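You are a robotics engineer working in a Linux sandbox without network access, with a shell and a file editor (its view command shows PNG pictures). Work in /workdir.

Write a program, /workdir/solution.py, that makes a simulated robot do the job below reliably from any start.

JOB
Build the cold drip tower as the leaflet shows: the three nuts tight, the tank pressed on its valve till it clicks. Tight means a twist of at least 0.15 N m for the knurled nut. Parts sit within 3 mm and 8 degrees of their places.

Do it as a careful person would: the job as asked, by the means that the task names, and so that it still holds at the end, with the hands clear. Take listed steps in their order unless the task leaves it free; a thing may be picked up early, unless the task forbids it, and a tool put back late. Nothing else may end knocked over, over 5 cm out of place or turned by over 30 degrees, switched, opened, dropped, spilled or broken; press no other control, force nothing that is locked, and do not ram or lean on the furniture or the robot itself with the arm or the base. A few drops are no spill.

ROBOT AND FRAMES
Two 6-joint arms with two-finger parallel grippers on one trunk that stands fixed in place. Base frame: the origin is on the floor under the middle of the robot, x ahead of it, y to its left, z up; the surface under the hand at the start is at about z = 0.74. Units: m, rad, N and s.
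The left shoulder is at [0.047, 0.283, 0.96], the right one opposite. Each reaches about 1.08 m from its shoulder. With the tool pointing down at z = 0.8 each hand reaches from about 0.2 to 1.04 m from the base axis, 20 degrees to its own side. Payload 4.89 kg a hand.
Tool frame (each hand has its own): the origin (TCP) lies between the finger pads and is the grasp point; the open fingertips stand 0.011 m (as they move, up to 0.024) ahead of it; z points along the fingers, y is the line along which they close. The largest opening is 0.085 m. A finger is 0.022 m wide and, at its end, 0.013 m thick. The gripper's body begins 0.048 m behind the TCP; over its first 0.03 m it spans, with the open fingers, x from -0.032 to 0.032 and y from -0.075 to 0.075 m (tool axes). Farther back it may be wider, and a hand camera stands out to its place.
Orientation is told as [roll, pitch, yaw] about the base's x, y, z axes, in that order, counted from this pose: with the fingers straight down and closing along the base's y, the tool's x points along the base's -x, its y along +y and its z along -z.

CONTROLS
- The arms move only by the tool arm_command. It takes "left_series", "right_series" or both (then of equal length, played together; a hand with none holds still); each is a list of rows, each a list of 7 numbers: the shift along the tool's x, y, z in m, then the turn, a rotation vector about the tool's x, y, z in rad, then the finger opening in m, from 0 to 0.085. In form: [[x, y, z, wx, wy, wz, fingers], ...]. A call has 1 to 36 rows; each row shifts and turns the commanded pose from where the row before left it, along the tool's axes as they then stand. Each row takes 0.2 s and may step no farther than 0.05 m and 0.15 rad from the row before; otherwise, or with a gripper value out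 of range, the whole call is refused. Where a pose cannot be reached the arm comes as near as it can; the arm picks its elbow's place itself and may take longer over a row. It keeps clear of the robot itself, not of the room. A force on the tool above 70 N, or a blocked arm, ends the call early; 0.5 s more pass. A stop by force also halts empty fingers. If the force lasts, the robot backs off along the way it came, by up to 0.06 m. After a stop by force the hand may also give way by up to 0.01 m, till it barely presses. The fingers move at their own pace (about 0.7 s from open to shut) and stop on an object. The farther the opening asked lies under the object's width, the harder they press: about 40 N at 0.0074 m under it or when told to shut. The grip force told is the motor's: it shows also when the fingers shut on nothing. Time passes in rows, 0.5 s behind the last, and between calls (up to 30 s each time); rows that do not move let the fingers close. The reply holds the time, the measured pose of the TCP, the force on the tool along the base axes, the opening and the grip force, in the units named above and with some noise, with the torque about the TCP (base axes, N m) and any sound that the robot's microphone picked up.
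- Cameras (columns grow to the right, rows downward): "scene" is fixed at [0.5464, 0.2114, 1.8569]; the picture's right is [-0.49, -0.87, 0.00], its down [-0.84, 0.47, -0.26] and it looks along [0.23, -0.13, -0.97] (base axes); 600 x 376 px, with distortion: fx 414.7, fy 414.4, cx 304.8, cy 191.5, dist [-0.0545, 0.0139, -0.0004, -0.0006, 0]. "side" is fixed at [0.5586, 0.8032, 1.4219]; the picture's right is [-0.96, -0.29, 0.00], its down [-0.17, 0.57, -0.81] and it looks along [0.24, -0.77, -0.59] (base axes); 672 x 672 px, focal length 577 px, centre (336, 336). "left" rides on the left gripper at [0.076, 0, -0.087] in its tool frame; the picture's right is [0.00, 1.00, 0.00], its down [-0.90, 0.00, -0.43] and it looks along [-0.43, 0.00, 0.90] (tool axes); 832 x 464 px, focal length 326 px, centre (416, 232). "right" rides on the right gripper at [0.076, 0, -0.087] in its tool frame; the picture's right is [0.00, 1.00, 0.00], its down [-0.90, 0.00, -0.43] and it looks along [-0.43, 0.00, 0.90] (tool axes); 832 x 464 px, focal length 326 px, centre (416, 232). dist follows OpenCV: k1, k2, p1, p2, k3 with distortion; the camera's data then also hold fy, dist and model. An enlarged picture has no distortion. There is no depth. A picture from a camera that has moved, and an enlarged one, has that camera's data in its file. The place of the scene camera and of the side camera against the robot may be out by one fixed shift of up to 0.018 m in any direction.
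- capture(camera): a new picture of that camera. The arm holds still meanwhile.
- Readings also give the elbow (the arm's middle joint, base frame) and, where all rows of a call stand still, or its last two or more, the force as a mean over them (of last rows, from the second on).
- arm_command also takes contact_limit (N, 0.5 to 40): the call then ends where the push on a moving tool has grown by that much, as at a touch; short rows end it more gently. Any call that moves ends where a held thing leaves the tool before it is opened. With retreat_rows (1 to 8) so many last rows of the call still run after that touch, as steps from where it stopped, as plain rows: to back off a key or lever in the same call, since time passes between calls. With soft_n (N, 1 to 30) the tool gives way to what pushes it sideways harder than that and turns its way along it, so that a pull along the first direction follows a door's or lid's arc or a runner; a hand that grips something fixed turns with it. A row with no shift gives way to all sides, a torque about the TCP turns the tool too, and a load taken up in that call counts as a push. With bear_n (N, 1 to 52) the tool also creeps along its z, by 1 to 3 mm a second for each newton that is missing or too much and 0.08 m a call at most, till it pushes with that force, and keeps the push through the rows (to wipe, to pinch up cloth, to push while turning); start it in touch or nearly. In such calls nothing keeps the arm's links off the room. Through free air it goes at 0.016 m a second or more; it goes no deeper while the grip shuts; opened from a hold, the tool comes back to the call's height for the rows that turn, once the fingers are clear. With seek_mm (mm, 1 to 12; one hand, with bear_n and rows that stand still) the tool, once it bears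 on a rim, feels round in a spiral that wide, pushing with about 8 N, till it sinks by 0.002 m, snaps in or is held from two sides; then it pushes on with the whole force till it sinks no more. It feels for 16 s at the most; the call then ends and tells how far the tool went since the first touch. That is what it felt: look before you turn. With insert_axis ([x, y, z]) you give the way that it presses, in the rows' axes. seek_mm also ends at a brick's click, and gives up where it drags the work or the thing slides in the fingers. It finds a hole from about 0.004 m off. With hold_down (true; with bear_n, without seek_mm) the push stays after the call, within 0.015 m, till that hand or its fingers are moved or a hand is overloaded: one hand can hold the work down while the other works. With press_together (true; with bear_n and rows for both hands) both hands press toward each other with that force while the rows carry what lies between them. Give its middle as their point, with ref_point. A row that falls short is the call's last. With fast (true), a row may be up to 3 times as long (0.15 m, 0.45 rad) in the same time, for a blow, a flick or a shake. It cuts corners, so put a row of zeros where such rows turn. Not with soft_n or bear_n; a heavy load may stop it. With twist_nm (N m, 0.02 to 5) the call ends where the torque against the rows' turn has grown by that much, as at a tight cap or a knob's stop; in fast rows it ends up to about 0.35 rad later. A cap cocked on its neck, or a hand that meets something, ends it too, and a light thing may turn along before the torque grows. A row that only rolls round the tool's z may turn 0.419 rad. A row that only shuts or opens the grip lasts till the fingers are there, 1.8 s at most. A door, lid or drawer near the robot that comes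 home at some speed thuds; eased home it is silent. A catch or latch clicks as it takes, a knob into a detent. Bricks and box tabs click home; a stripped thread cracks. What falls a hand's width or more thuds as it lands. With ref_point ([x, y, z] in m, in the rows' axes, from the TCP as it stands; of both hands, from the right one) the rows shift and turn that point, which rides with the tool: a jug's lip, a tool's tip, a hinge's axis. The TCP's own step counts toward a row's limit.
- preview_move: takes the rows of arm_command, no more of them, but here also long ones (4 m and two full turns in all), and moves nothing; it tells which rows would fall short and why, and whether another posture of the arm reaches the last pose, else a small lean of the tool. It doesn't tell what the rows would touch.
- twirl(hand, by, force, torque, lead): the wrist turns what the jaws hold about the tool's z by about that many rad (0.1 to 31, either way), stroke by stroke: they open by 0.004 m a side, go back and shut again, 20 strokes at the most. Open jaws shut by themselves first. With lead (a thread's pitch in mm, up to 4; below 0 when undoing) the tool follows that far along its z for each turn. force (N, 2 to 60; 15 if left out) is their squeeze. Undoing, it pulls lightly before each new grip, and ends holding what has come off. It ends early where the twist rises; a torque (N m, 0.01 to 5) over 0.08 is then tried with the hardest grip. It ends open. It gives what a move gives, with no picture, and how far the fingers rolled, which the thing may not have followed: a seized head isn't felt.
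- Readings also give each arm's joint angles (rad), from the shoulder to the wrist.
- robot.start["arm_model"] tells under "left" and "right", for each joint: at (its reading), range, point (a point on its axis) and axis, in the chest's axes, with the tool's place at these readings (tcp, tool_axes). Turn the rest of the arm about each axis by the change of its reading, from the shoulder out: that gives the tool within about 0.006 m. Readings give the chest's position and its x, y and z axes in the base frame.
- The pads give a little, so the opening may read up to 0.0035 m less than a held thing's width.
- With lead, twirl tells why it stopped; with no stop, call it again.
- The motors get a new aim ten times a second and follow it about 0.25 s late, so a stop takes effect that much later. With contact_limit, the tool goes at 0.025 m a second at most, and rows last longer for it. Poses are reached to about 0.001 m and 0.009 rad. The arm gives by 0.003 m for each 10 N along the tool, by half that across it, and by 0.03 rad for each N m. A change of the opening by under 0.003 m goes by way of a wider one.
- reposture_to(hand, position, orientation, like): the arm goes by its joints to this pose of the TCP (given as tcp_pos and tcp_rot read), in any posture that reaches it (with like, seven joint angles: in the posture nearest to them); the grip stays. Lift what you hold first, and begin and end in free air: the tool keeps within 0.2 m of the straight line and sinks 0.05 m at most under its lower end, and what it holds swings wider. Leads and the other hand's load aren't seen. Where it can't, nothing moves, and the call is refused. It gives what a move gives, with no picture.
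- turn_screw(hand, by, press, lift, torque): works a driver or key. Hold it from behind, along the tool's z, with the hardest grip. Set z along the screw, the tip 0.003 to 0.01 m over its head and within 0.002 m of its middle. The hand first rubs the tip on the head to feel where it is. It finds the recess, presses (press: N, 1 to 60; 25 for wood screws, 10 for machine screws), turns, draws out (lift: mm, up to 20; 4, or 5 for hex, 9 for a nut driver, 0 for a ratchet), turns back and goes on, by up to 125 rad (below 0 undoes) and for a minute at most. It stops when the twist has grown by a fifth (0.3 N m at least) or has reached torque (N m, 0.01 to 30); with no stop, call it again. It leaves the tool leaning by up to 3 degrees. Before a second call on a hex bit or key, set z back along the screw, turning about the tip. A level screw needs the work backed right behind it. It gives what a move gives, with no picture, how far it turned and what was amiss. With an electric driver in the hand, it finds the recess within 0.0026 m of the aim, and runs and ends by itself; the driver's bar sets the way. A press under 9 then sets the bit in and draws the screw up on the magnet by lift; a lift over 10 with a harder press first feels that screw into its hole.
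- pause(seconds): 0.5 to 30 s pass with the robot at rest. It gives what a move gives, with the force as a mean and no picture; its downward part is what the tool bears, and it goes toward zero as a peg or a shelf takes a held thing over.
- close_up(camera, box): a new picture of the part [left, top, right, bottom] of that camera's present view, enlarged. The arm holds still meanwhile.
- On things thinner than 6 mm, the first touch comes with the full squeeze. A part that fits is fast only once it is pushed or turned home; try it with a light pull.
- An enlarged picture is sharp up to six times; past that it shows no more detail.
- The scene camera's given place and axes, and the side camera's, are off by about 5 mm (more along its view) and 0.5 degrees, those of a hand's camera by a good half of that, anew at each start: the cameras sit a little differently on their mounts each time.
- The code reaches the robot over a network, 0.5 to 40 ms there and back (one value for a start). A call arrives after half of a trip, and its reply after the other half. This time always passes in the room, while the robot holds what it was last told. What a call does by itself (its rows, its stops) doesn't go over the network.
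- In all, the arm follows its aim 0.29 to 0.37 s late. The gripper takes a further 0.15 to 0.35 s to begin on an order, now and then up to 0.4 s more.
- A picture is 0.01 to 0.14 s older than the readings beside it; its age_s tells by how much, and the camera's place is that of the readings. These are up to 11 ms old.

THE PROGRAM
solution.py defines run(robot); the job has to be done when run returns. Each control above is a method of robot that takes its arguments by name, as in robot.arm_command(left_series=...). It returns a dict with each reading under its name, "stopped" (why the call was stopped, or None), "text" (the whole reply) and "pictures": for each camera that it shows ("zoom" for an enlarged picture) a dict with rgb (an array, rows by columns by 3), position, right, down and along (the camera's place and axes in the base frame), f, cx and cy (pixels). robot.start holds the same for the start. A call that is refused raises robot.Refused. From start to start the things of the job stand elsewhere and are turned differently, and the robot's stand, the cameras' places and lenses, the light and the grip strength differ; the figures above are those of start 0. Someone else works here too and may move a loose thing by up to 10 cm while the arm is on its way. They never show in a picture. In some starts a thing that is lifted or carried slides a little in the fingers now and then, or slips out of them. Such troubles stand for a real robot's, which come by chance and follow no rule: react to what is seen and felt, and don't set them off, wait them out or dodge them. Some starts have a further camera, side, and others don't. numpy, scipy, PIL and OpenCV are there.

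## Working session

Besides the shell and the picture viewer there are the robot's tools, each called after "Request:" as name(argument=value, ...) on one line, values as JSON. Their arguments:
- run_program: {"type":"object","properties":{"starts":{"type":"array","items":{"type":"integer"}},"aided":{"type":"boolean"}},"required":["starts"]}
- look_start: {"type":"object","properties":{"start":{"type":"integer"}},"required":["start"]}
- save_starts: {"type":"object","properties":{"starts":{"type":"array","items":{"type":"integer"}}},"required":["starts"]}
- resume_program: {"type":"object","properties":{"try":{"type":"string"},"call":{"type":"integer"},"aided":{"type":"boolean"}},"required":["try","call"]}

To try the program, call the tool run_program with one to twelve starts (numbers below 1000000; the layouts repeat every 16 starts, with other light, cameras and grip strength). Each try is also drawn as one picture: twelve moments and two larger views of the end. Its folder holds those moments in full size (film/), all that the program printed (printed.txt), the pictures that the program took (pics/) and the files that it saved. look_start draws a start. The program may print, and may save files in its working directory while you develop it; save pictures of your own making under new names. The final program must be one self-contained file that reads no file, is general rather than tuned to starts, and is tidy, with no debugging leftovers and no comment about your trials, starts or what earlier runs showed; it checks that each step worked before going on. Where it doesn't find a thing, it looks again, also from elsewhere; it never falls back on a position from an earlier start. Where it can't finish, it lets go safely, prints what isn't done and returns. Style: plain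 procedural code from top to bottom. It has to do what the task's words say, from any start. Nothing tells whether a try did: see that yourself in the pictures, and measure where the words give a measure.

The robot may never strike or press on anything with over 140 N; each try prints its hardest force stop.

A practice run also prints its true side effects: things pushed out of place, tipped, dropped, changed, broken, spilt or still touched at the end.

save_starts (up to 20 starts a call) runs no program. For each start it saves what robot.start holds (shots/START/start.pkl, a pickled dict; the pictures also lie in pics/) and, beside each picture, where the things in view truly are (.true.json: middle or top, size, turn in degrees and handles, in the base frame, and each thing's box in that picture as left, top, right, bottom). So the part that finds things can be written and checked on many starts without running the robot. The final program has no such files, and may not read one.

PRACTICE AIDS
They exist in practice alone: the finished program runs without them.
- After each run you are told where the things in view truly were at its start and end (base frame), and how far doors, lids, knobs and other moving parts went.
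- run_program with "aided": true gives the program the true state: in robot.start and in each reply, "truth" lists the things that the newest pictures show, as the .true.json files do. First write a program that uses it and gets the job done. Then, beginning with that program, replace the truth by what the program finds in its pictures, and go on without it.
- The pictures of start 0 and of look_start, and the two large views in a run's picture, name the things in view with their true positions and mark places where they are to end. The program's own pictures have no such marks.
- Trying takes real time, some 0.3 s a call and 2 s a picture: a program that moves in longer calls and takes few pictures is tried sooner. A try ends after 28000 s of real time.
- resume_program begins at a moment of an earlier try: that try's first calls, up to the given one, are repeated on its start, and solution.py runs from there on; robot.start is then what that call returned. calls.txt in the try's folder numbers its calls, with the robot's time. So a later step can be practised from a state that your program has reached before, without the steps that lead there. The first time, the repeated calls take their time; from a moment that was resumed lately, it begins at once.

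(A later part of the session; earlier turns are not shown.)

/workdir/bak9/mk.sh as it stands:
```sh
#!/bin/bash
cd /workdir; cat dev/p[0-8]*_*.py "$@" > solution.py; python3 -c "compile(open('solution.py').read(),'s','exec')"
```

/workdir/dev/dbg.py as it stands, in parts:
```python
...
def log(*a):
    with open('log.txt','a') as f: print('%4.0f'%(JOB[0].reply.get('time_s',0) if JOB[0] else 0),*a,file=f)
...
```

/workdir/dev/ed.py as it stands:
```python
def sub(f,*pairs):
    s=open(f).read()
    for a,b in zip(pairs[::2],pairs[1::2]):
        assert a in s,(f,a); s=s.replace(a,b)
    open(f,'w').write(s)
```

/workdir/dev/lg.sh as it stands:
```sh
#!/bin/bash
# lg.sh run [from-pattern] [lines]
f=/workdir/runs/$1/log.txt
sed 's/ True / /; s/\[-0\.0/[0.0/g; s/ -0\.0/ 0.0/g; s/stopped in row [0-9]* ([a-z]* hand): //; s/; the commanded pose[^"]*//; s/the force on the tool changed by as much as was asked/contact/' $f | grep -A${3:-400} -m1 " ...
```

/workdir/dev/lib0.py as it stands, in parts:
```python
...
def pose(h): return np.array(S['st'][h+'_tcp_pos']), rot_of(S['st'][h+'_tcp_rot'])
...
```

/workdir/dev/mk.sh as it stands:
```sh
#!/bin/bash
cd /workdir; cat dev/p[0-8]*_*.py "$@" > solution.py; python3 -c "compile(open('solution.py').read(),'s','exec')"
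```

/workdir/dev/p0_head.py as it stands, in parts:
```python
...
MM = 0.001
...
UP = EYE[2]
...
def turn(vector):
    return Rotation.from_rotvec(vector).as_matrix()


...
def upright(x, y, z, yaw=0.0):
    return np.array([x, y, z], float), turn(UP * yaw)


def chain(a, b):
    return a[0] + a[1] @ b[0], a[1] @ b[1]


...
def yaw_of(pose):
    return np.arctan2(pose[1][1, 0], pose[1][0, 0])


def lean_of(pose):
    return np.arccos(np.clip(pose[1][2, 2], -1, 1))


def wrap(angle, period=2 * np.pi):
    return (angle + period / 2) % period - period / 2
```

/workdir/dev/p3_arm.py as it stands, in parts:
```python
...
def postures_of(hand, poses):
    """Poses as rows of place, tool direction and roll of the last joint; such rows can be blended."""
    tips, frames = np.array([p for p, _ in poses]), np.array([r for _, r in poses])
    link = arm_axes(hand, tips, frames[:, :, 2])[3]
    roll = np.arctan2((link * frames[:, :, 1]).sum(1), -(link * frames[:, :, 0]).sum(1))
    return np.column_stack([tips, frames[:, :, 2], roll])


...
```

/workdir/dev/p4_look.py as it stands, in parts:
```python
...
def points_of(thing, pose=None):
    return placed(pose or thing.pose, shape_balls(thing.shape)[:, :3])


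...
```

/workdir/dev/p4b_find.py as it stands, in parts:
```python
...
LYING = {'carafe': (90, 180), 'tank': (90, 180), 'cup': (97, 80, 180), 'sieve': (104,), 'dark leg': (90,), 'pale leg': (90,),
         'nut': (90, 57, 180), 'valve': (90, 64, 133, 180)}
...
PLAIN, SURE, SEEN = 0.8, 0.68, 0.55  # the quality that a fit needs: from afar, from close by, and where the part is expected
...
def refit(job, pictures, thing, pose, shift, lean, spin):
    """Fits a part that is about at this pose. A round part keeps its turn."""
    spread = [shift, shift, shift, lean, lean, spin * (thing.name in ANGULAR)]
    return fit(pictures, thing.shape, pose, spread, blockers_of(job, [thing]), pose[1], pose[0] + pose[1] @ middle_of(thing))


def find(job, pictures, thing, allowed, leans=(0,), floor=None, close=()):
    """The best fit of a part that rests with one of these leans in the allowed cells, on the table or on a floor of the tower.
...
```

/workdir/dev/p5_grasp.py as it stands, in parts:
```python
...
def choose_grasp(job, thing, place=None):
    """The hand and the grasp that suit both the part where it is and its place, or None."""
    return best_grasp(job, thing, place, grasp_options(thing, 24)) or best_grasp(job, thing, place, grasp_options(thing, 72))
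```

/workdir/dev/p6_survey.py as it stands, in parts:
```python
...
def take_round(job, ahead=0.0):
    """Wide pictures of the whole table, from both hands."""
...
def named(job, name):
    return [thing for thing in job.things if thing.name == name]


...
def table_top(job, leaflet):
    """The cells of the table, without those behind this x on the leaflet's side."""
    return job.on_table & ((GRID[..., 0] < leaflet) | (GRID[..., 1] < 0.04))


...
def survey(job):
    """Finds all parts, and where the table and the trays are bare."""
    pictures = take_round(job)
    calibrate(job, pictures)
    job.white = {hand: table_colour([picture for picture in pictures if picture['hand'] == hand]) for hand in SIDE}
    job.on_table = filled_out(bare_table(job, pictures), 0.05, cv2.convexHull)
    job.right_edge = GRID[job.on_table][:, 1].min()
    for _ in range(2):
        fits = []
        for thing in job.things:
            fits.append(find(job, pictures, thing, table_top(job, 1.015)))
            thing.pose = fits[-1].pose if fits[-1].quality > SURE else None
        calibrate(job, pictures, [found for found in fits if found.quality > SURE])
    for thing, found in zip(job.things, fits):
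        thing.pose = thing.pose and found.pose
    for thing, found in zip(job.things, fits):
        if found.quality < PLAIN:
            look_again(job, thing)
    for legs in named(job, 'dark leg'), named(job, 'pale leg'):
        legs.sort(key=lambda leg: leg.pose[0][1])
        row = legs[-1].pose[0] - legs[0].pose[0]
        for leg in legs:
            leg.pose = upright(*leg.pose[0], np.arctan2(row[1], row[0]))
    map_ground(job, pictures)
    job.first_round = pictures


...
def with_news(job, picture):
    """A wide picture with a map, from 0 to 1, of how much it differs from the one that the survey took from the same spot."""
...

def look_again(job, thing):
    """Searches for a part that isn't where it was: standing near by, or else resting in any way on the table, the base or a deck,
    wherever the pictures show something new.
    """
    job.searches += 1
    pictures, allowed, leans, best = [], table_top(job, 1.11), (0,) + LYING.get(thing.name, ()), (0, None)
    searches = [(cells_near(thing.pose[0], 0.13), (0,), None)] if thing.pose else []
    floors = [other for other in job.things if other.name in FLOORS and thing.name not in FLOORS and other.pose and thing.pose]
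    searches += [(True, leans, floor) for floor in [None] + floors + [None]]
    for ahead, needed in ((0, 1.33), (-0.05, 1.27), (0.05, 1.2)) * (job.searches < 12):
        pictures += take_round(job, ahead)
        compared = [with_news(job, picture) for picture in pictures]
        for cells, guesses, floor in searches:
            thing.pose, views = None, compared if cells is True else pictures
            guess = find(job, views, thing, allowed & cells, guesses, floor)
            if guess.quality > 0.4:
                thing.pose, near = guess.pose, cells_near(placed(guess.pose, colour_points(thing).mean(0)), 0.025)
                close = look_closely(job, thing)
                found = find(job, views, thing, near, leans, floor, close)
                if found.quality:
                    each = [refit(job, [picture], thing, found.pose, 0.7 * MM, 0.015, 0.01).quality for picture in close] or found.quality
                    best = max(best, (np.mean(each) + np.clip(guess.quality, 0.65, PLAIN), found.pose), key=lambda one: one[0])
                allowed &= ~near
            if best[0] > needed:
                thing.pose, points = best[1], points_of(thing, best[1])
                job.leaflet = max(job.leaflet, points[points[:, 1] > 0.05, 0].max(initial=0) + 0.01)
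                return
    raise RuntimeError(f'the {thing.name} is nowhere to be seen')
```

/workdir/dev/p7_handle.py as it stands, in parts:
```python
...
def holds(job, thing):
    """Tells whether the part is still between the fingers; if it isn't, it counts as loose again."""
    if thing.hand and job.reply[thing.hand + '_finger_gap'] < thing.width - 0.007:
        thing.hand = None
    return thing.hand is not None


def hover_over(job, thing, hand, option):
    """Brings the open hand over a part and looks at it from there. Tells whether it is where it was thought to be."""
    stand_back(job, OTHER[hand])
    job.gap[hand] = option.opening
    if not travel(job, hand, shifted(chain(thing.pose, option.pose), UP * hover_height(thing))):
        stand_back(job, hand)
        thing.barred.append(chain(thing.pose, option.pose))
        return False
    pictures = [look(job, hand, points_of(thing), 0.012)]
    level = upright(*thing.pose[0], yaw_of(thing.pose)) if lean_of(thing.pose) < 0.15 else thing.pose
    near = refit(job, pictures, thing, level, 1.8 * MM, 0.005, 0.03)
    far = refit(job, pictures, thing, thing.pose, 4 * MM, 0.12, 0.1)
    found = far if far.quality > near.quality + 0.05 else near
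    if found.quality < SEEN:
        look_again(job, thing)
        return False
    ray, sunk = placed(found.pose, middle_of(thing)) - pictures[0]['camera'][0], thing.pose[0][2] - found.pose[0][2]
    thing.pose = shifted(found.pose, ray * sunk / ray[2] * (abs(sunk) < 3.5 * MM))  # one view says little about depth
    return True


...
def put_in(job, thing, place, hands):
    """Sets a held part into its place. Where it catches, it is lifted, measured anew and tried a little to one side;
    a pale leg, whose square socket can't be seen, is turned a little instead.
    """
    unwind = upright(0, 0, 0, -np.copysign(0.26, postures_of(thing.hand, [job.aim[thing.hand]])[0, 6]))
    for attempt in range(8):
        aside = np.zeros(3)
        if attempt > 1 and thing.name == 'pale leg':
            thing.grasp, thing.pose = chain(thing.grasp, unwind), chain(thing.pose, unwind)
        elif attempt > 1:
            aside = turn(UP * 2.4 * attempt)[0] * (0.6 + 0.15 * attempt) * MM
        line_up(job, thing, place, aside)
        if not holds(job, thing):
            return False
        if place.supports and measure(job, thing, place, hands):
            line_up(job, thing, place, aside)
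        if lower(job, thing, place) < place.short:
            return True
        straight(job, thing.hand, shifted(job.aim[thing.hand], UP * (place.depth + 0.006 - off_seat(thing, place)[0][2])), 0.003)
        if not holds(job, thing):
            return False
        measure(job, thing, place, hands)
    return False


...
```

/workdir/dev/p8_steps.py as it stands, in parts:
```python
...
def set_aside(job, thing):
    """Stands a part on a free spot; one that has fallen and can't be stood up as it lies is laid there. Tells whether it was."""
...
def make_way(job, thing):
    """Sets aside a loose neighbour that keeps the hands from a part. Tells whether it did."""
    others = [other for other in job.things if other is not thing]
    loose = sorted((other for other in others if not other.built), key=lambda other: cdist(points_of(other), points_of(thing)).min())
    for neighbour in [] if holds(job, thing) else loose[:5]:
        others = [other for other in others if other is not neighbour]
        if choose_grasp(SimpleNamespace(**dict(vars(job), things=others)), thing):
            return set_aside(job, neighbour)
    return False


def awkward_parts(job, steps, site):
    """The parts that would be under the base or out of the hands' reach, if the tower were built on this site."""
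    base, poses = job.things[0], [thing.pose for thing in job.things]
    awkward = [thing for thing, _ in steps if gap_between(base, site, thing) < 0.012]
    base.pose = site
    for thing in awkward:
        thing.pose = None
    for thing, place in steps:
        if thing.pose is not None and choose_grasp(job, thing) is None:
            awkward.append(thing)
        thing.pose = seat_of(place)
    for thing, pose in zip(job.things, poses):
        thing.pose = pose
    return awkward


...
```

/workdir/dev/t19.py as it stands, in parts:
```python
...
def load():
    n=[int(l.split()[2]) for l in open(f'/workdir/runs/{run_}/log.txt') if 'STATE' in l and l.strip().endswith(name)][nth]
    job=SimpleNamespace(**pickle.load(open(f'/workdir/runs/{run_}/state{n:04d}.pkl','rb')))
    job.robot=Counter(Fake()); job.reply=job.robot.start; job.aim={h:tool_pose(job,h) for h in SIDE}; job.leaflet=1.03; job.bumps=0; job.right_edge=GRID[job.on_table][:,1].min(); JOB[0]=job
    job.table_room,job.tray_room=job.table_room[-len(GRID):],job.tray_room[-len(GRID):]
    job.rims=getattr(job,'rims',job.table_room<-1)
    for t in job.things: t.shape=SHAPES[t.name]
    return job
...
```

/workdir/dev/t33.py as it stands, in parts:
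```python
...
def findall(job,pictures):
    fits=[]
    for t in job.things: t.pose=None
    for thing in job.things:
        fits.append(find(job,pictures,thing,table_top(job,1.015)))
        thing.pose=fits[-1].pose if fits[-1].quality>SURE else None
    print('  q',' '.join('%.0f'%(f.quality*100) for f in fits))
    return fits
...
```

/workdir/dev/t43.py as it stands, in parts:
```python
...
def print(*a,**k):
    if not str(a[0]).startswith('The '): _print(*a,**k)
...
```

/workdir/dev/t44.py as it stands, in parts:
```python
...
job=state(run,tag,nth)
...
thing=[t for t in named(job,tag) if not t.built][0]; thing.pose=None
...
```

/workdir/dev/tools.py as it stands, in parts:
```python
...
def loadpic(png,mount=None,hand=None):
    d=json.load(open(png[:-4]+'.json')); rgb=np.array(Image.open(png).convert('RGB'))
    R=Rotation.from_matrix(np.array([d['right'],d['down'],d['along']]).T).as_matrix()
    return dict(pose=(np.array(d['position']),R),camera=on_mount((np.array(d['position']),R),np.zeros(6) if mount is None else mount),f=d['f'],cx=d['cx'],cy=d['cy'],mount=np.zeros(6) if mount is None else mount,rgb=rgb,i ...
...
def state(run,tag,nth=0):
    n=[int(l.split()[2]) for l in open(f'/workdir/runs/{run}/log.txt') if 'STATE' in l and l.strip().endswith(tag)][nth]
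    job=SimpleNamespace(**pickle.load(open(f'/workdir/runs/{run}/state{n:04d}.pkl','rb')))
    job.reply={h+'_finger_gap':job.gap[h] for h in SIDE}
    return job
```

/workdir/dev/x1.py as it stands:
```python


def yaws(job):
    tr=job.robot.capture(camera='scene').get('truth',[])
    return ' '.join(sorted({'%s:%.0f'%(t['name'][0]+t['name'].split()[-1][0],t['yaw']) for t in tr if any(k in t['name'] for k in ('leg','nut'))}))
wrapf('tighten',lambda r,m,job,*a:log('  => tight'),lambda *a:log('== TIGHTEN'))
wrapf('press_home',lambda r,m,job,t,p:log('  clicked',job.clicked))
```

```bash
cd /workdir/dev; python3 - <<'E'
from ed import sub
sub('p0_head.py','''def wrap(angle''','''def levelled(pose):
    """A pose that leans only a little, set straight up."""
    return upright(*pose[0], yaw_of(pose)) if lean_of(pose) < 0.15 else pose


def wrap(angle''')
sub('p6_survey.py','thing.pose = thing.pose and found.pose','thing.pose = thing.pose and levelled(found.pose)')
sub('p7_handle.py','''    level = upright(*thing.pose[0], yaw_of(thing.pose)) if lean_of(thing.pose) < 0.15 else thing.pose
    near = refit(job, pictures, thing, level, 1.8 * MM, 0.005, 0.03)''','''    near = refit(job, pictures, thing, levelled(thing.pose), 1.8 * MM, 0.005, 0.03)''')
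E
./lg.sh 037_start259 "MOVE pale leg" 135 150 | grep -v "STATE\|meas" | head -70; echo; ./lg.sh 037_start262 "MOVE pale leg" 135 150 | grep -v "STATE\|meas" | head -60
```

```text
 574 == MOVE pale leg [865.9 -184.2 745.8] y90.1 l0.0 to [828.4 69.7 870.2] y89.5 l0.0
 580   hover p98 p98 d [-0.4 -0.9 0.0] l0.1 
 594   pick right tilt 15 w20  gap 0.02 33.2
 614   lower [0.3 -0.1 12.3] from [0.5 0.1 16.1] F [-0.1, 0.5, 1.0] stop
 627   lower [0.1 -0.4 11.6] from [-0.3 0.1 16.3] F [-1.1, -0.4, 1.1] stop
 638   lower [0.1 0.1 12.8] from [0.2 0.2 16.1] F [0.2, -0.7, 1.6] stop
 653   lower [-0.1 -0.2 13.1] from [0.0 -0.1 15.8] F [-0.4, 0.3, 1.0] stop
 665   lower [0.1 -0.1 12.9] from [-0.2 -0.1 16.6] F [-0.6, 0.3, 2.1] stop
 676   lower [-0.1 0.1 12.3] from [-0.4 0.0 16.2] F [-0.9, 0.6, 1.2] stop
 688   lower [0.2 -0.1 11.8] from [0.3 -0.1 15.7] F [-0.3, -0.7, 1.2] stop
 693     ! right ['right hand out of reach, approached as far as the arm can: row 1 (row 1: joint 3 at its end (1 is at the shoulder); short by 0.005 
 697   lower [-1.9 -1.9 13.5] from [-2.0 -2.0 18.2] F [0.3, 0.6, 2.0] stop
 698   => False pale leg [825.7 67.0 889.5] y91.2 l0.3 seat [-1.9 -2.0 19.6]
 698 == MOVE pale leg [825.7 67.0 889.5] y91.2 l0.3 to [724.0 -280.0 745.0] y91.2 l0.0
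 716   lower [-0.4 0.3 -0.3] from [-0.6 0.1 2.4] F [-0.1, 0.8, 0.7] stop
 720   => pale leg [723.8 -279.3 744.8] y136.4 l0.1 seat [-0.2 0.7 -0.2]
 720 == MOVE pale leg [723.8 -279.3 744.8] y136.4 l0.1 to [827.6 69.1 869.8] y89.2 l0.0
 722   hover p98 p98 d [-0.3 -0.2 0.0] l0.1 
 734   pick right tilt 15 w20  gap 0.0197 37.0
 755   lower [0.2 0.7 12.0] from [0.2 0.1 16.6] F [0.0, -0.2, 1.9] stop
 768   lower [-0.3 -0.3 11.5] from [0.5 -0.1 16.4] F [0.1, -1.0, 0.9] stop
 779   lower [0.0 0.1 12.3] from [-0.1 -0.1 15.9] F [0.2, -0.4, 0.7] stop
 789   lower [0.2 -0.5 12.8] from [-0.2 -0.3 16.3] F [-1.0, -0.6, 2.0] stop
 806   lower [0.1 0.0 13.2] from [-0.4 0.5 16.1] F [0.3, 0.1, 1.1] stop
 822   lower [0.0 -0.1 12.3] from [-0.1 -0.1 16.7] F [-1.1, 0.8, 0.3] stop
 841   lower [-0.2 0.4 11.7] from [-0.3 0.1 15.9] F [-0.6, -0.4, -0.7] stop
 846     ! right ['right hand out of reach, approached as far as the arm can: row 1 (row 1: joint 3 at its end (1 is at the shoulder); short by 0.005 
 849   lower [-5.4 -3.3 14.1] from [-5.3 -2.9 18.3] F [-0.4, 0.2, 2.5] stop
 850   => False pale leg [822.7 65.7 888.6] y-171.0 l1.1 seat [-6.6 -2.4 19.1]
 850 == MOVE pale leg [822.7 65.7 888.6] y-171.0 l1.1 to [724.0 -280.0 745.0] y-171.0 l0.0
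 864   lower [0.3 -0.3 -0.5] from [0.1 -0.4 2.2] F [-0.1, 0.6, 1.0] stop
 868   => pale leg [724.1 -280.1 744.6] y-126.2 l0.1 seat [0.1 -0.1 -0.4]
 868 == MOVE pale leg [724.1 -280.1 744.6] y-126.2 l0.1 to [829.3 68.1 869.4] y91.5 l0.0
 870   hover p97 p97 d [0.0 -0.1 0.0] l0.1 
 885   pick right tilt 15 w20  gap 0.0198 37.2
 909   lower [0.0 0.0 0.0] from [-0.3 0.3 16.8] F [-0.2, -0.9, 10.0] free
 914   => pale leg [828.5 68.8 869.4] y-88.5 l0.2 seat [-0.3 0.3 -0.1]
 914 == MOVE pale leg [866.0 -264.2 745.7] y90.1 l0.0 to [751.6 120.9 869.3] y89.2 l0.0
 920   hover p96 p96 d [-0.7 -1.0 0.0] l0.1 
 934   pick right tilt 15 w20  gap 0.0198 37.7
 957   lower [0.0 0.1 0.0] from [0.2 0.1 16.9] F [-0.2, -0.4, 8.6] free
 961   => pale leg [751.5 121.3 869.6] y89.5 l0.2 seat [-0.1 0.0 0.1]
 961 == MOVE pale leg [866.2 -344.4 745.7] y90.1 l0.0 to [752.5 16.5 869.6] y90.0 l0.0
 968   hover p96 p96 d [-0.6 -0.4 0.0] l0.2 
 981   pick right tilt 0 w20  gap 0.0196 36.3
1002   lower [0.3 0.3 -0.3] from [0.4 0.2 16.1] F [-0.4, -1.5, 10.7] free
1006   => pale leg [752.2 17.0 869.6] y90.4 l0.1 seat [-0.1 -0.2 0.2]
1006 == MOVE pale deck [707.7 330.7 762.1] y-90.0 l0.4 to [772.3 68.7 954.4] y-89.9 l0.0
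1013   hover p98 p98 d [-3.5 -1.5 0.0] l0.1 
1024   pick left tilt 45 w62  gap 0.0605 31.3
1053   lower [0.1 0.1 0.6] from [-0.3 -0.5 24.7] F [0.0, 0.1, 2.0] stop
1056   => pale deck [772.0 69.4 954.7] y-89.7 l0.1 seat [0.0 0.8 -0.1]
1056 == MOVE nut [724.3 -195.7 743.8] y-60.2 l2.5 to [828.5 68.5 971.7] y-88.8 l0.0
1065   hover n69 n83 d [0.0 -0.2 0.0] l1.6 
1076   pick left tilt 29 w24  gap 0.0221 37.8
1079     ! left ['heard: thud', 'the held thing left the tool
1079     ! travel failed left [822.1 70.2 1019.3] the held thing left the tool
1119   look_again nut n78 n60 n75 n64 [721.2 -226.6 751.4] y-132.1 l53.3
1132   hover n62 n93 d [-1.0 3.0 0.0] l57.3 
1142   pick right tilt 4 w24  gap 0.022 32.9
1168   lower [0.3 -0.3 -1.3] from [-0.3 0.0 7.9] F [1.1, -0.1, 1.5] stop
1172   => nut [828.2 68.5 970.5] y16.0 l1.2 seat [-0.4 0.1 -1.3]
1172 == TIGHTEN
1248     TW l [828.8 68.4 999.0] F [-0.2, 1.2, -0.6] T [0.0, 0.0, 0.03] gap 0.0353 0.1 ['fingers rolled: 18.326', 'strokes: 7']
1310     TW l [829.8 67.1 997.3] F [0.1, 0.2, 0.2] T [0.02, 0.03, 0.03] gap 0.0353 0.0 ['fingers rolled: 15.708', 'strokes: 6']
1348     TW l [830.2 67.9 997.5] F [0.3, -0.1, 0.4] T [0.03, 0.03, 0.0] gap 0.0344 0.1 ['fingers rolled: 4.747', 'strokes: 4', 'stopped: the twist at 
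1354   => tight
1354 == MOVE nut [1019.0 12.2 740.2] y-0.1 l2.9 to [750.1 118.1 973.2] y91.2 l0.0
1362   hover n90 n91 d [-1.4 -2.0 0.0] l0.2 
1372   pick right tilt 38 w24  gap 0.0223 32.7

 450 == MOVE pale leg [866.2 -184.8 746.0] y90.1 l0.0 to [838.5 91.4 870.6] y89.8 l0.0
 457   hover p98 p98 d [-1.1 1.5 0.0] l0.1 
 468   pick right tilt 15 w20  gap 0.0198 33.9
 492   lower [0.1 -0.2 -0.2] from [-0.2 -0.1 16.8] F [-0.2, 0.7, 9.1] free
 496   => pale leg [839.0 91.4 869.6] y-179.7 l0.0 seat [-0.7 0.9 -0.3]
 496 == MOVE pale leg [866.2 -264.7 746.1] y90.1 l0.0 to [762.6 144.1 869.5] y89.1 l0.0
 502   hover p96 p96 d [-0.7 -0.9 0.0] l0.0 
 514   pick right tilt 15 w20  gap 0.0198 34.5
 538   lower [0.4 -0.2 12.2] from [0.4 0.4 16.6] F [-0.7, -0.3, 0.6] stop
 551   lower [1.0 -0.4 11.9] from [-0.1 -0.3 16.4] F [-0.5, -0.2, 0.2] stop
 561   lower [0.3 -0.1 11.7] from [0.0 0.2 16.2] F [-0.3, -0.5, 1.2] stop
 576   lower [0.5 0.2 12.6] from [0.3 0.1 16.3] F [-0.1, -0.5, 1.0] stop
 591   lower [0.5 -0.1 13.2] from [0.4 -0.1 15.9] F [-0.1, -0.6, -0.2] stop
 610   lower [-0.6 0.3 12.9] from [0.4 -0.3 16.0] F [0.0, -0.9, 1.5] stop
 627   lower [0.0 0.1 12.8] from [0.1 0.3 16.1] F [0.3, -0.5, 1.2] stop
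 632     ! right ['right hand out of reach, approached as far as the arm can: row 1 (row 1: joint 3 at its end (1 is at the shoulder); short by 0.005 
 635   lower [-0.6 -1.5 13.3] from [-1.2 -2.2 18.3] F [-0.5, -0.3, 2.1] stop
 636   => False pale leg [760.5 143.6 890.0] y91.6 l0.5 seat [-1.6 -1.6 19.7]
 636 == MOVE pale leg [760.5 143.6 890.0] y91.6 l0.5 to [724.0 -112.0 740.0] y91.6 l0.0
 652   lower [-0.4 0.2 -0.5] from [0.0 -0.4 2.2] F [-0.4, 0.3, 0.8] stop
 656   => pale leg [723.6 -111.8 739.0] y151.5 l0.1 seat [-0.4 0.2 -1.0]
 656 == MOVE pale leg [723.6 -111.8 739.0] y151.5 l0.1 to [762.1 145.1 870.3] y88.7 l0.0
 662   hover p98 p99 d [-0.1 0.4 0.0] l0.0 
 675   pick left tilt 0 w20  gap 0.0194 33.9
 696   lower [0.1 -0.3 12.0] from [0.0 -0.3 16.1] F [0.4, -0.3, 0.9] stop
 706   lower [0.4 0.1 12.4] from [0.3 -0.1 16.4] F [-0.3, 0.1, 0.4] stop
 718   lower [0.5 0.2 11.9] from [-0.3 0.2 16.3] F [0.7, -0.2, 1.0] stop
 729   lower [0.0 0.5 12.7] from [-0.2 -0.2 16.8] F [1.3, 0.9, 0.7] stop
 743   lower [0.3 0.1 12.6] from [0.2 0.3 16.0] F [0.0, -0.2, 1.9] stop
 758   lower [0.4 0.2 13.1] from [-0.2 0.5 16.2] F [-0.1, 0.2, 0.9] stop
 771   lower [0.3 -0.1 12.2] from [0.0 -0.3 17.3] F [-0.7, 1.4, 0.9] stop
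 781   lower [0.3 -0.1 12.5] from [0.0 0.3 16.8] F [-0.4, 0.5, 1.6] stop
 782   => False pale leg [764.1 143.0 889.2] y179.4 l0.3 seat [0.1 -0.2 19.4]
 782 == MOVE pale leg [764.1 143.0 889.2] y179.4 l0.3 to [724.0 -112.0 740.0] y179.4 l0.0
 799   lower [-0.3 -0.2 0.5] from [-0.2 -0.1 2.3] F [-0.7, -0.7, 0.7] stop
 803   => pale leg [724.0 -111.8 740.5] y-120.8 l0.1 seat [0.0 0.2 0.5]
 803 == MOVE pale leg [724.0 -111.8 740.5] y-120.8 l0.1 to [763.9 143.2 869.8] y89.3 l0.0
 805   hover p99 p99 d [-0.3 -0.2 0.0] l0.0 
 815   pick left tilt 0 w20  gap 0.0197 34.5
 836   lower [0.0 0.2 11.4] from [0.4 0.0 16.2] F [-1.5, 0.1, 1.7] stop
 845   lower [0.4 0.3 12.5] from [-0.2 0.3 16.6] F [0.0, 0.1, 1.8] stop
 860   lower [0.1 0.1 12.3] from [-0.6 -0.1 16.9] F [-0.3, -0.7, 0.9] stop
 872   lower [0.7 0.3 12.7] from [0.3 0.3 16.7] F [-0.9, 0.2, 0.7] stop
 886   lower [0.3 0.3 12.8] from [0.5 -0.1 16.1] F [-0.4, 0.0, 1.4] stop
 898   lower [0.8 -0.4 13.5] from [-0.3 0.4 17.0] F [0.1, 0.1, 2.0] stop
 916   lower [0.0 0.2 12.5] from [-0.1 0.7 16.0] F [-1.3, 0.2, 0.8] stop
 931   lower [0.4 0.7 11.3] from [-0.5 0.2 16.4] F [-0.8, 0.8, 1.8] stop
 932   => False pale leg [764.0 142.9 890.2] y-90.0 l0.3 seat [-0.1 -0.2 20.3]
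 932 == MOVE pale leg [764.0 142.9 890.2] y-90.0 l0.3 to [724.0 -112.0 740.0] y-90.0 l0.0
 949   lower [-0.3 0.0 0.5] from [-0.3 0.3 2.8] F [-0.4, -0.7, 0.8] stop
 953   => pale leg [723.6 -111.8 740.4] y-29.9 l0.1 seat [-0.4 0.2 0.4]
 953 == MOVE pale leg [723.6 -111.8 740.4] y-29.9 l0.1 to [764.1 143.1 869.9] y89.5 l0.0
 954   hover p99 p99 d [-0.3 0.1 0.0] l0.0 
 967   pick left tilt 0 w20  gap 0.0199 35.4
 986   lower [-0.1 0.0 12.7] from [-0.2 -0.4 16.6] F [-0.5, 0.3, 1.1] stop
1001   lower [0.2 -0.2 12.7] from [-0.4 -0.2 16.3] F [-0.4, 0.3, 1.3] stop
1012   lower [-0.1 0.7 0.1] from [-0.1 -0.1 15.9] F [0.1, -0.1, 1.1] stop
1016   => pale leg [763.7 142.8 869.7] y-0.1 l0.1 seat [-0.1 0.4 -0.1]
1016 == MOVE pale leg [866.5 -345.0 746.3] y90.1 l0.0 to [763.5 38.6 869.4] y89.6 l0.0
1022   hover p95 p96 d [-0.7 -0.2 0.0] l0.3 
```

```bash
cd /workdir/dev; cat > t62.py <<'E'
import glob,re,collections,os,sys
D=collections.defaultdict(collections.Counter); ex=[]
for d in sorted(glob.glob('/workdir/runs/'+sys.argv[1]+'_*')):
    if not os.path.exists(d+'/log.txt'): continue
    name=None
    for l in open(d+'/log.txt'):
        m=re.search(r'== MOVE (.*?) \[.* to \[(\S+) (\S+) (\S+)\]',l)
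        if m: name=m[1] if float(m[4])>758.5 else None; n=[]; 
        if name and ' pick ' in l: n=[]
        if name and ' lower ' in l: n.append(float(re.findall(r'\[(.*?)\]',l)[0].split()[2]))
        if name and '  => ' in l and n:
            D[name][('F' if 'False' in l else '')+str(len(n))]+=1
            if name=='pale leg' and len(n)>1: ex.append((os.path.basename(d),n))
            name=None
for k,v in D.items(): print(k,sorted(v.items()))
for e in ex: print(e)
E
python3 t62.py "03[0-9]"; python3 - <<'E'
import json,glob
for s in range(16):
    seen={}
    for f in sorted(glob.glob(f'/workdir/shots/{s}/pics/*.true.json')):
        for t in json.load(open(f))['things']:
            if 'leg' in t['name']: seen[(t['name'],tuple(t['centre']))]=t
    print(s,[(k[0][0],t['yaw']) for k,t in sorted(seen.items())])
E
```

```text
carafe [('1', 79)]
dark leg [('1', 231), ('2', 1), ('F8', 1)]
dark deck [('1', 72), ('2', 2), ('F8', 3)]
cup [('1', 76)]
sieve [('1', 74)]
plate [('1', 70), ('F8', 4)]
pale leg [('1', 180), ('2', 1), ('3', 1), ('F1', 2), ('F6', 1), ('F8', 7)]
pale deck [('1', 57), ('2', 1)]
nut [('1', 156), ('2', 7), ('5', 2), ('F8', 7)]
valve [('1', 50)]
tank [('1', 47)]
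lid [('1', 47)]
('030_start200', [8.3, 8.7, 8.4, 8.5, 14.6, 11.3, 17.1, 28.3])
('030_start202', [14.8, 10.4, 13.6, 10.8, 13.4, -0.2])
('030_start206', [16.2, 16.1, 16.6, 16.0, 17.4, 16.9, 17.3, 17.3])
('032_start222', [11.7, -0.1])
('037_start259', [12.3, 11.6, 12.8, 13.1, 12.9, 12.3, 11.8, 13.5])
('037_start259', [12.0, 11.5, 12.3, 12.8, 13.2, 12.3, 11.7, 14.1])
('037_start262', [12.2, 11.9, 11.7, 12.6, 13.2, 12.9, 12.8, 13.3])
('037_start262', [12.0, 12.4, 11.9, 12.7, 12.6, 13.1, 12.2, 12.5])
('037_start262', [11.4, 12.5, 12.3, 12.7, 12.8, 13.5, 12.5, 11.3])
('037_start262', [12.7, 12.7, 0.1])
0 [('d', -88.0), ('d', -88.0), ('d', -88.0), ('p', -88.0), ('p', -88.0), ('p', -88.0)]
1 [('d', -90.0), ('d', -90.0), ('d', -90.0), ('p', -90.0), ('p', -90.0), ('p', -90.0)]
2 [('d', -90.0), ('d', -90.0), ('d', -90.0), ('p', -90.0), ('p', -90.0), ('p', -90.0)]
3 [('d', -90.0), ('d', -90.0), ('d', -90.0), ('p', -90.0), ('p', -90.0), ('p', -90.0)]
4 [('d', -90.0), ('d', -90.0), ('d', -90.0), ('p', -90.0), ('p', -90.0), ('p', -90.0)]
5 [('d', -90.0), ('d', -90.0), ('d', -90.0), ('p', -90.0), ('p', -90.0), ('p', -90.0)]
6 [('d', -90.0), ('d', -90.0), ('d', -90.0), ('p', -90.0), ('p', -90.0), ('p', -90.0)]
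7 [('d', -90.0), ('d', -90.0), ('d', -90.0), ('p', -90.0), ('p', -90.0), ('p', -90.0)]
8 [('d', -90.0), ('d', -90.0), ('d', -90.0), ('p', -90.0), ('p', -90.0), ('p', -90.0)]
9 [('d', -90.0), ('d', -90.0), ('d', -90.0), ('p', -90.0), ('p', -90.0), ('p', -90.0)]
10 [('d', -90.0), ('d', -90.0), ('d', -90.0), ('p', -90.0), ('p', -90.0), ('p', -90.0)]
11 [('d', -90.0), ('d', -90.0), ('d', -90.0), ('p', -90.0), ('p', -90.0), ('p', -90.0)]
12 [('d', -90.0), ('d', -90.0), ('d', -90.0), ('p', -90.0), ('p', -90.0), ('p', -90.0)]
13 [('d', -90.0), ('d', -90.0), ('d', -90.0), ('p', -90.0), ('p', -90.0), ('p', -90.0)]
14 [('d', -90.0), ('d', -90.0), ('d', -90.0), ('p', -90.0), ('p', -90.0), ('p', -90.0)]
15 [('d', -90.0), ('d', -90.0), ('d', -90.0), ('p', -90.0), ('p', -90.0), ('p', -90.0)]
```

```bash
cd /workdir/dev; python3 - <<'E'
from ed import sub
sub('p7_handle.py','''    unwind = upright(0, 0, 0, -np.copysign(0.26, postures_of(thing.hand, [job.aim[thing.hand]])[0, 6]))
    for attempt in range(8):
        aside = np.zeros(3)
        if attempt > 1 and thing.name == 'pale leg':
            thing.grasp, thing.pose = chain(thing.grasp, unwind), chain(thing.pose, unwind)
        elif attempt > 1:
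            aside = turn(UP * 2.4 * attempt)[0] * (0.6 + 0.15 * attempt) * MM
        line_up''','''    others = [(turn(UP * 2.4 * k)[0] * (0.6 + 0.15 * k) * MM, 0) for k in range(2, 8)]
    if thing.name == 'pale leg':
        unwind = np.copysign(1, -postures_of(thing.hand, [job.aim[thing.hand]])[0, 6])
        others = [(0, unwind * spin) for spin in np.radians(np.diff([0, 6, -6, 12, -12, *range(18, 73, 6)]))]
    for aside, spin in [(0, 0), (0, 0)] + others:
        thing.grasp, thing.pose = (chain(pose, upright(0, 0, 0, spin)) for pose in (thing.grasp, thing.pose))
        line_up''')
E
cat t44.py; cat t53.py; cat t40.py; ./lg.sh 039_start276 "DROP sieve" 12; cat ../runs/039_start276/printed.txt
```

```text
# replay of searches with and without the change map
from tools import *
run,tag,nth,first=sys.argv[1],sys.argv[2],int(sys.argv[3]),int(sys.argv[4])
job=state(run,tag,nth)
allf=[f for f in sorted(glob.glob(f'/workdir/runs/{run}/pics/*.png'),key=lambda f:int(os.path.basename(f).split('_')[0])) if 'zoom' not in f and not os.path.basename(f).startswith('000')]
ld=lambda f:loadpic(f,job.mount['left' if 'left' in f else 'right'])
job.first_round=[ld(f) for f in allf[:8]]; pics=[ld(f) for f in allf if int(os.path.basename(f).split('_')[0])>=first][:8]
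pics=[with_news(job,p) for p in pics]
thing=[t for t in named(job,tag) if not t.built][0]; thing.pose=None
allowed=table_top(job,1.11); room=parts_distance(job,GRID+0.011*UP,[thing])
if len(sys.argv)>5: allowed&=cells_near(np.array([float(sys.argv[5]),float(sys.argv[6]),0]),0.05)
for lean in (0,)+LYING[tag]:
    for score,pose in candidates(job,pics,thing,resting_poses(thing,lean,0),allowed,room,blockers_of(job,[thing]))[:5]:
        found=refit(job,pics,thing,pose,*((4*MM,0.15,0.07) if 0<lean<180 else (3*MM,0.02,0.07)))
        print(lean,'%.2f'%score,pose[0].round(3),'q %.2f'%found.quality,found.pose[0].round(3),found.pose[1][:,2].round(2))
from t49 import *
for run,tag,first,P in cases:
    job,thing,pics=setup(run,tag,first)
    for name,views in (('plain',pics),('news',[with_news(job,p) for p in pics])):
        t=time.time(); thing.pose=None; f=find(job,views,thing,table_top(job,1.11))
        print(run,name,'q %.2f'%f.quality,f.pose[0].round(3),'l%.1f y%.0f'%(np.degrees(lean_of(f.pose)),np.degrees(yaw_of(f.pose))),'%.1fs'%(time.time()-t))
    thing.pose=f.pose; job.right_edge=-0.5
    place=[p for t,p in leaflet_steps(job) if t is thing][0]; place.pose=seat_of(place)
    c=choose_grasp(job,thing,place); print('   grasp',c and (c[0],c[1].width,chain(thing.pose,c[1].pose)[0].round(3),chain(thing.pose,c[1].pose)[1][:,2].round(2)))
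import glob,re,sys,os,collections
runs=sorted(sum([glob.glob('/workdir/runs/%s*'%n) for n in sys.argv[1:]],[]))
picks=collections.Counter(); drops=collections.Counter()
for d in runs:
    if not os.path.exists(d+'/log.txt'): continue
    L=open(d+'/log.txt').read().split('\n'); part=None; pick=None; out=[]
    for i,l in enumerate(L):
        m=re.search(r'== MOVE ([a-z ]+) \[([-\d.]+) ([-\d.]+) ([-\d.]+)',l)
        if m: part=m[1]; at=(float(m[2]),float(m[3]))
        m=re.search(r'^ *(\d+) +pick (True|False) (\w+) tilt (\d+) w(\d+).*gap ([\d.]+) ([\d.]+)',l)
        if m: pick=m; picks[part]+=1
        if 'left the tool' in l and "! travel" not in l:
            t=int(l.split()[0]); drops[part]+=1
            nxt=L[i+1]
            inlift='pick False' in nxt
            la=next((x for x in L[i+1:i+6] if 'look_again' in x or 'hover' in x or 'END' in x or 'meas' in x),'')
            p=re.search(r'\[([-\d.]+) ([-\d.]+) ([-\d.]+)\] y([-\d.]+) l([-\d.]+)',la) if 'look_again' in la else None
            pk=re.search(r'pick (True|False) (\w+) tilt (\d+) w(\d+).*gap ([\d.]+) ([\d.]+)',nxt) if inlift else None
            out.append('%s(%.0f,%.0f) %s %s t%s F%s -> %s'%(part,*at,'LIFT' if inlift else '+%ds'%(t-int(pick[1])),'thud' if 'thud' in l else '',pk[3] if pk else pick[4],'' if pk else pick[7][:2],'(%.0f,%.0f,%.0f) l%.0f'%(float(p[1]),float(p[2]),float(p[3]),float(p[5])) if p else la.split()[1] if la else '?'))
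    ok='lid is in place' in open(d+'/printed.txt').read()
    if out or not ok: print(os.path.basename(d)[:3],os.path.basename(d)[9:],'OK ' if ok else 'BAD','; '.join(out))
print(len(runs),{k:(drops[k],picks[k]) for k in picks})
 400   DROP sieve [787.4 -47.2 867.7] y19.7 l0.6
 401     ! right ['heard: thud']
 804 END cpu 189
The base is in place.
The carafe is in place.
The dark leg is in place.
The dark leg is in place.
The dark leg is in place.
The dark deck is in place.
The cup is in place.
Stopped: the sieve is nowhere to be seen. Not in place: pale deck, pale leg, pale leg, pale leg, tank, lid, valve, nut, nut, nut, plate, sieve
```

```bash
cd /workdir/dev; python3 - <<'E'
from ed import sub
sub('p6_survey.py','''def look_again(job, thing):''','''def without(job, things):
    """The job as it would be without these parts."""
    return SimpleNamespace(**dict(vars(job), things=[thing for thing in job.things if all(thing is not other for other in things)]))


def moved_parts(job, pictures):
    """The loose parts that the pictures don't show where they were."""
    loose = [thing for thing in job.things if thing.pose and not thing.built and not thing.hand]
    return [thing for thing in loose if refit(job, pictures, thing, thing.pose, 2 * MM, 0.02, 0.02).quality < SEEN]


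def look_again(job, thing):''',
'''        pictures += take_round(job, ahead)
        compared = [with_news(job, picture) for picture in pictures]
''','''        thing.pose = None
        pictures += take_round(job, ahead)
        compared, known = [with_news(job, picture) for picture in pictures], without(job, moved_parts(job, pictures[-8:]))
''',
'guess = find(job, views, thing, allowed & cells, guesses, floor)','guess = find(known, views, thing, allowed & cells, guesses, floor)',
'found = find(job, views, thing, near, leans, floor, close)','found = find(known, views, thing, near, leans, floor, close)',
'refit(job, [picture], thing, found.pose, 0.7','refit(known, [picture], thing, found.pose, 0.7')
sub('p8_steps.py','''    others = [other for other in job.things if other is not thing]
    loose = sorted((other for other in others if not other.built), key=lambda other: cdist(points_of(other), points_of(thing)).min())
    for neighbour in [] if holds(job, thing) else loose[:5]:
        others = [other for other in others if other is not neighbour]
        if choose_grasp(SimpleNamespace(**dict(vars(job), things=others)), thing):
            return set_aside(job, neighbour)
''','''    loose = [other for other in job.things if other is not thing and not other.built]
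    loose.sort(key=lambda other: cdist(points_of(other), points_of(thing)).min())
    for k, neighbour in enumerate([] if holds(job, thing) else loose[:5]):
        if choose_grasp(without(job, loose[:k + 1]), thing):
            return set_aside(job, neighbour)
''')
E
cat t49.py; grep -n "capture" ../runs/039_start276/calls.txt | head -40 | cut -c1-60 | tr '\n' ';'; ls ../runs/039_start276/pics | grep -v "zoom\|json" | tr '\n' ' '
```

```text
# replay of deck searches
from tools import *
import time
cases=(('038_start268','dark deck',221,(0.828,0.19,0.76)),('038_start274','dark deck',223,(0.841,0.171,0.761)),('038_start269','pale deck',528,(0.806,0.247,0.76)),('038_start271','pale deck',None,(0.857,0.206,0.759)))
def setup(run,tag,first):
    job=state(run,tag,-1)
    allf=[f for f in sorted(glob.glob(f'/workdir/runs/{run}/pics/*.png'),key=lambda f:int(os.path.basename(f).split('_')[0])) if 'zoom' not in f and not os.path.basename(f).startswith('000')]
    ld=lambda f:loadpic(f,job.mount['left' if 'left' in f else 'right'])
    job.first_round=[ld(f) for f in allf[:8]]; pics=[ld(f) for f in allf[-24:-16]]
    thing=[t for t in named(job,tag) if not t.built][0]; thing.pose=None
    return job,thing,pics
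if __name__=='__main__':
  ims=[]
  for run,tag,first,P in cases:
    job,thing,pics=setup(run,tag,first)
    pics=[with_news(job,p) for p in pics]
    allowed=table_top(job,1.11); room=parts_distance(job,GRID+0.011*UP,[thing])
    print(run)
    best=None
    for score,pose in candidates(job,pics,thing,resting_poses(thing,0,0),allowed,room,blockers_of(job,[thing]))[:4]:
        out=[]
        for sp in ((3*MM,0.02,0.07),(5*MM,0.1,0.07)):
            t=time.time(); found=refit(job,pics,thing,pose,*sp); out.append('q %.2f %s l%.1f y%.0f (%.1fs)'%(found.quality,found.pose[0].round(3),np.degrees(lean_of(found.pose)),np.degrees(yaw_of(found.pose)),time.time()-t))
            if best is None or found.quality>best.quality: best=found
        print('  %.2f'%score,pose[0].round(3),'y%.0f'%np.degrees(yaw_of(pose)),*out)
    for p in pics[:3]:
        ims.append(crop(draw(p,[(thing.shape,best.pose)],up=2),p,P,200,2))
  sheet(ims,3)
3:3 3.7 s capture;5:5 7.1 s capture;7:7 11.0 s capture;9:9 12.8 s capture;12:12 18.4 s capture;14:14 20.8 s capture;16:16 24.4 s capture;18:18 27.7 s capture;234:234 411.6 s capture;236:236 414.9 s capture;238:238 418.9 s capture;240:240 420.6 s capture;243:243 426.3 s capture;245:245 428.6 s capture;247:247 432.2 s capture;249:249 435.6 s capture;271:271 521.0 s capture;273:273 524.3 s capture;275:275 528.3 s capture;277:277 530.0 s capture;280:280 535.3 s capture;282:282 537.7 s capture;284:284 541.2 s capture;286:286 544.6 s capture;315:315 674.2 s capture;317:317 677.5 s capture;319:319 681.5 s capture;321:321 683.2 s capture;324:324 689.4 s capture;326:326 691.8 s capture;328:328 695.4 s capture;330:330 698.7 s capture;000_left.png 000_right.png 000_scene.png 000_side.png 003_left.png 006_left.png 008_left.png 011_left.png 015_right.png 017_right.png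 020_right.png 022_right.png 269_left.png 271_left.png 273_left.png 275_left.png 279_right.png 281_right.png 283_right.png 285_right.png 310_left.png 312_left.png 314_left.png 316_left.png 319_right.png 321_right.png 323_right.png 326_right.png 358_left.png 360_left.png 362_left.png 364_left.png 367_right.png 369_right.png 371_right.png 374_right.png 
```

```bash
cd /workdir/dev; cat > t63.py <<'E'
from tools import *
import time
def setup(run,tag,nth,k):
    job=state(run,tag,nth)
    allf=[f for f in sorted(glob.glob(f'/workdir/runs/{run}/pics/*.png'),key=lambda f:int(os.path.basename(f).split('_')[0])) if 'zoom' not in f and not os.path.basename(f).startswith('000')]
    ld=lambda f:loadpic(f,job.mount['left' if 'left' in f else 'right'])
    job.first_round=[ld(f) for f in allf[:8]]; pics=[ld(f) for f in allf[8*k:8*k+8]]
    thing=[t for t in named(job,tag) if not t.built][0]; thing.pose=None
    return job,thing,pics
for run,tag in (('039_start276','sieve'),('039_start277','cup'),('039_start279','carafe'),('039_start280','dark deck'),('039_start282','sieve')):
    job,thing,pics=setup(run,tag,0,1)
    t=time.time()
    print(run,[(o.name,round(refit(job,pics,o,o.pose,2*MM,.02,.02).quality,2)) for o in job.things if o.pose and not o.built],'%.1fs'%(time.time()-t))
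    known=without(job,moved_parts(job,pics)); views=[with_news(job,p) for p in pics]
    f=find(known,views,thing,table_top(job,1.11),(0,)+LYING.get(tag,())); print('  ',round(f.quality,2),f.pose[0].round(3),round(np.degrees(lean_of(f.pose))))
E
python3 t63.py 2>&1 | sed 's/np.float64//g'
```

```text
039_start276 [('pale deck', (0.98)), ('pale leg', (0.95)), ('pale leg', (0.95)), ('pale leg', (0.95)), ('tank', (0.87)), ('lid', (0.95)), ('valve', (0.43)), ('nut', (0.88)), ('nut', (0.89)), ('nut', (0.85)), ('plate', (0.94))] 1.4s
   0.86 [ 0.635 -0.017  0.759] 104
039_start277 [('pale deck', (0.95)), ('pale leg', (0.96)), ('pale leg', (0.96)), ('pale leg', (0.97)), ('tank', (0.89)), ('lid', (0.94)), ('valve', (0.97)), ('nut', (0.89)), ('nut', (0.84)), ('nut', (0.94)), ('plate', (0.96)), ('sieve', (0.94))] 1.4s
   0.87 [ 1.117 -0.287  0.742] 2
039_start279 [('dark deck', (0.93)), ('pale deck', (0.98)), ('dark leg', (0.93)), ('dark leg', (0.94)), ('dark leg', (0.93)), ('pale leg', (0.95)), ('pale leg', (0.96)), ('pale leg', (0.96)), ('cup', (0.88)), ('tank', (0.87)), ('lid', (0.97)), ('valve', (0.93)), ('nut', (0.89)), ('nut', (0.9)), ('nut', (0.88)), ('plate', (0.94)), ('sieve', (0.98))] 2.6s
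   0.93 [ 0.721 -0.126  0.745] 1
039_start280 [('pale deck', (0.98)), ('pale leg', (0.95)), ('pale leg', (0.96)), ('pale leg', (0.96)), ('cup', (0.87)), ('tank', (0.86)), ('lid', (0.96)), ('valve', (0.88)), ('nut', (0.41)), ('nut', (0.86)), ('nut', (0.88)), ('plate', (0.9)), ('sieve', (0.93))] 1.6s
   0.92 [0.819 0.253 0.755] 8
039_start282 [('pale deck', (0.98)), ('pale leg', (0.96)), ('pale leg', (0.91)), ('pale leg', (0.94)), ('tank', (0.89)), ('lid', (0.93)), ('valve', (0.85)), ('nut', (0.91)), ('nut', (0.85)), ('nut', (0.9)), ('plate', (0.95))] 1.2s
   0.95 [ 0.768 -0.156  0.746] 1
```

```bash
cd /workdir/dev; sed -i 's/thing.pose, 2 \* MM, 0.02, 0.02).quality < SEEN\]/thing.pose, 2 * MM, 0.02, 0.02).quality < SURE]/' p6_survey.py; python3 t40.py 029 030 031 032 033 034 035 036 037 | cut -c1-330
```

```text
029 179 BAD base(847,20) +10s  t0 F25 -> !
029 181 OK  valve(643,-19) +3s thud t0 F25 -> !
029 188 BAD 
029 189 BAD carafe(929,-503) +5s  t0 F34 -> !; carafe(929,-503) +87s  t0 F34 -> !; carafe(929,-503) +90s  t0 F34 -> !; carafe(902,-525) +604s  t0 F34 -> !; carafe(902,-525) +688s  t0 F34 -> !; carafe(902,-525) +776s  t0 F34 -> !; carafe(902,-525) +920s  t0 F34 -> !; carafe(902,-525) +1007s  t0 F34 -> !; carafe(901,-525) +1094s  
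030 193 BAD 
030 195 BAD 
030 196 BAD dark deck(760,-173) +4s thud t0 F29 -> !
030 197 BAD base(821,38) +11s  t0 F17 -> !
030 199 BAD 
030 200 BAD 
030 201 BAD 
030 202 BAD 
030 204 BAD 
030 205 BAD 
030 206 BAD 
030 207 BAD 
031 197 BAD None(866,-184) LIFT  t0 F -> hover
031 204 BAD None(866,-184) LIFT  t0 F -> hover; None(866,-184) LIFT  t0 F -> hover; None(866,-184) LIFT  t0 F -> hover
031 205 BAD 
032 221 OK  nut(805,140) +3s  t0 F32 -> !; nut(724,236) +16s thud t30 F26 -> meas41
032 222 BAD nut(746,154) LIFT  t4 F -> hover; nut(635,38) +3s thud t15 F26 -> !
033 209 BAD 
034 224 BAD nut(702,61) +3s  t0 F28 -> !
034 226 OK  carafe(785,-354) LIFT  t0 F -> hover
034 229 OK  base(820,40) LIFT  t0 F -> hover; dark deck(855,326) LIFT  t0 F -> hover
034 230 BAD 
035 232 BAD 
035 233 BAD 
035 234 BAD base(978,-17) +15s  t40 F44 -> meas8
035 235 BAD nut(793,57) +120s  t0 F31 -> !; nut(765,102) +10s thud t55 F30 -> !
035 236 BAD 
035 237 BAD nut(904,30) +2s  t35 F37 -> !; nut(724,488) +4s thud t30 F42 -> !; nut(723,237) +4s thud t4 F43 -> !
035 238 BAD 
035 239 BAD nut(720,20) +2s  t0 F34 -> !; carafe(1001,-506) +4s  t15 F38 -> !
036 241 BAD 
036 242 OK  sieve(814,-498) +5s  t15 F20 -> !
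036 244 OK  base(776,37) +2s  t0 F33 -> !
036 246 OK  pale deck(694,343) +4s thud t45 F24 -> !
036 249 OK  base(795,15) +4s  t0 F32 -> meas4
036 250 OK  base(977,-16) +2s  t40 F18 -> !; base(977,-16) +2s  t40 F18 -> !; base(977,-16) +2s  t40 F18 -> !; base(977,-16) +11s  t25 F20 -> !; pale deck(652,-472) LIFT  t45 F -> hover; nut(942,130) +3s thud t13 F19 -> !
036 251 OK  pale deck(708,429) +3s  t45 F28 -> !
037 252 BAD base(795,15) LIFT  t0 F -> hover; carafe(1116,-379) +4s thud t38 F40 -> !; sieve(898,-517) +2s thud t0 F40 -> !
037 253 BAD base(693,15) +3s  t0 F18 -> !; base(693,15) +7s thud t0 F21 -> !
037 254 BAD nut(634,38) LIFT thud t13 F -> END
037 256 OK  pale deck(708,330) LIFT  t45 F -> hover; nut(828,210) +2s  t15 F32 -> !
037 257 OK  cup(669,-298) LIFT  t0 F -> hover
037 258 OK  base(847,24) LIFT  t0 F -> hover; base(847,24) LIFT  t0 F -> hover; base(847,24) LIFT  t0 F -> hover; base(847,24) LIFT  t0 F -> hover; base(847,24) +1s  t0 F19 -> !; base(847,24) +5s  t0 F16 -> !
037 259 OK  carafe(774,-284) +3s  t0 F37 -> !; plate(738,208) +18s  t15 F36 -> meas28; nut(724,-196) +3s thud t29 F37 -> !
037 261 OK  pale deck(705,328) +4s thud t45 F17 -> !
037 262 BAD tank(970,59) +3s  t46 F36 -> !
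037 263 OK  nut(667,180) +4s thud t1 F27 -> !
78 {'nut': (16, 218), 'base': (19, 106), 'carafe': (15, 124), 'dark leg': (0, 203), 'dark deck': (2, 71), 'cup': (1, 72), 'sieve': (2, 71), 'plate': (1, 84), 'pale leg': (0, 192), 'pale deck': (5, 66), 'valve': (1, 48), 'tank': (1, 46), 'lid': (0, 46), None: (4, 21)}
```

```bash
cd /workdir; dev/mk.sh dev/dbg.py dev/x1.py; timeout 500 python3 dev/t17.py 7 /workdir/runs/029_start176/survey.pkl | tail -5
```

```text
The nut is in place.
The valve is in place.
The tank was pressed down, but no click was heard.
The tank is in place.
The lid is in place.
```

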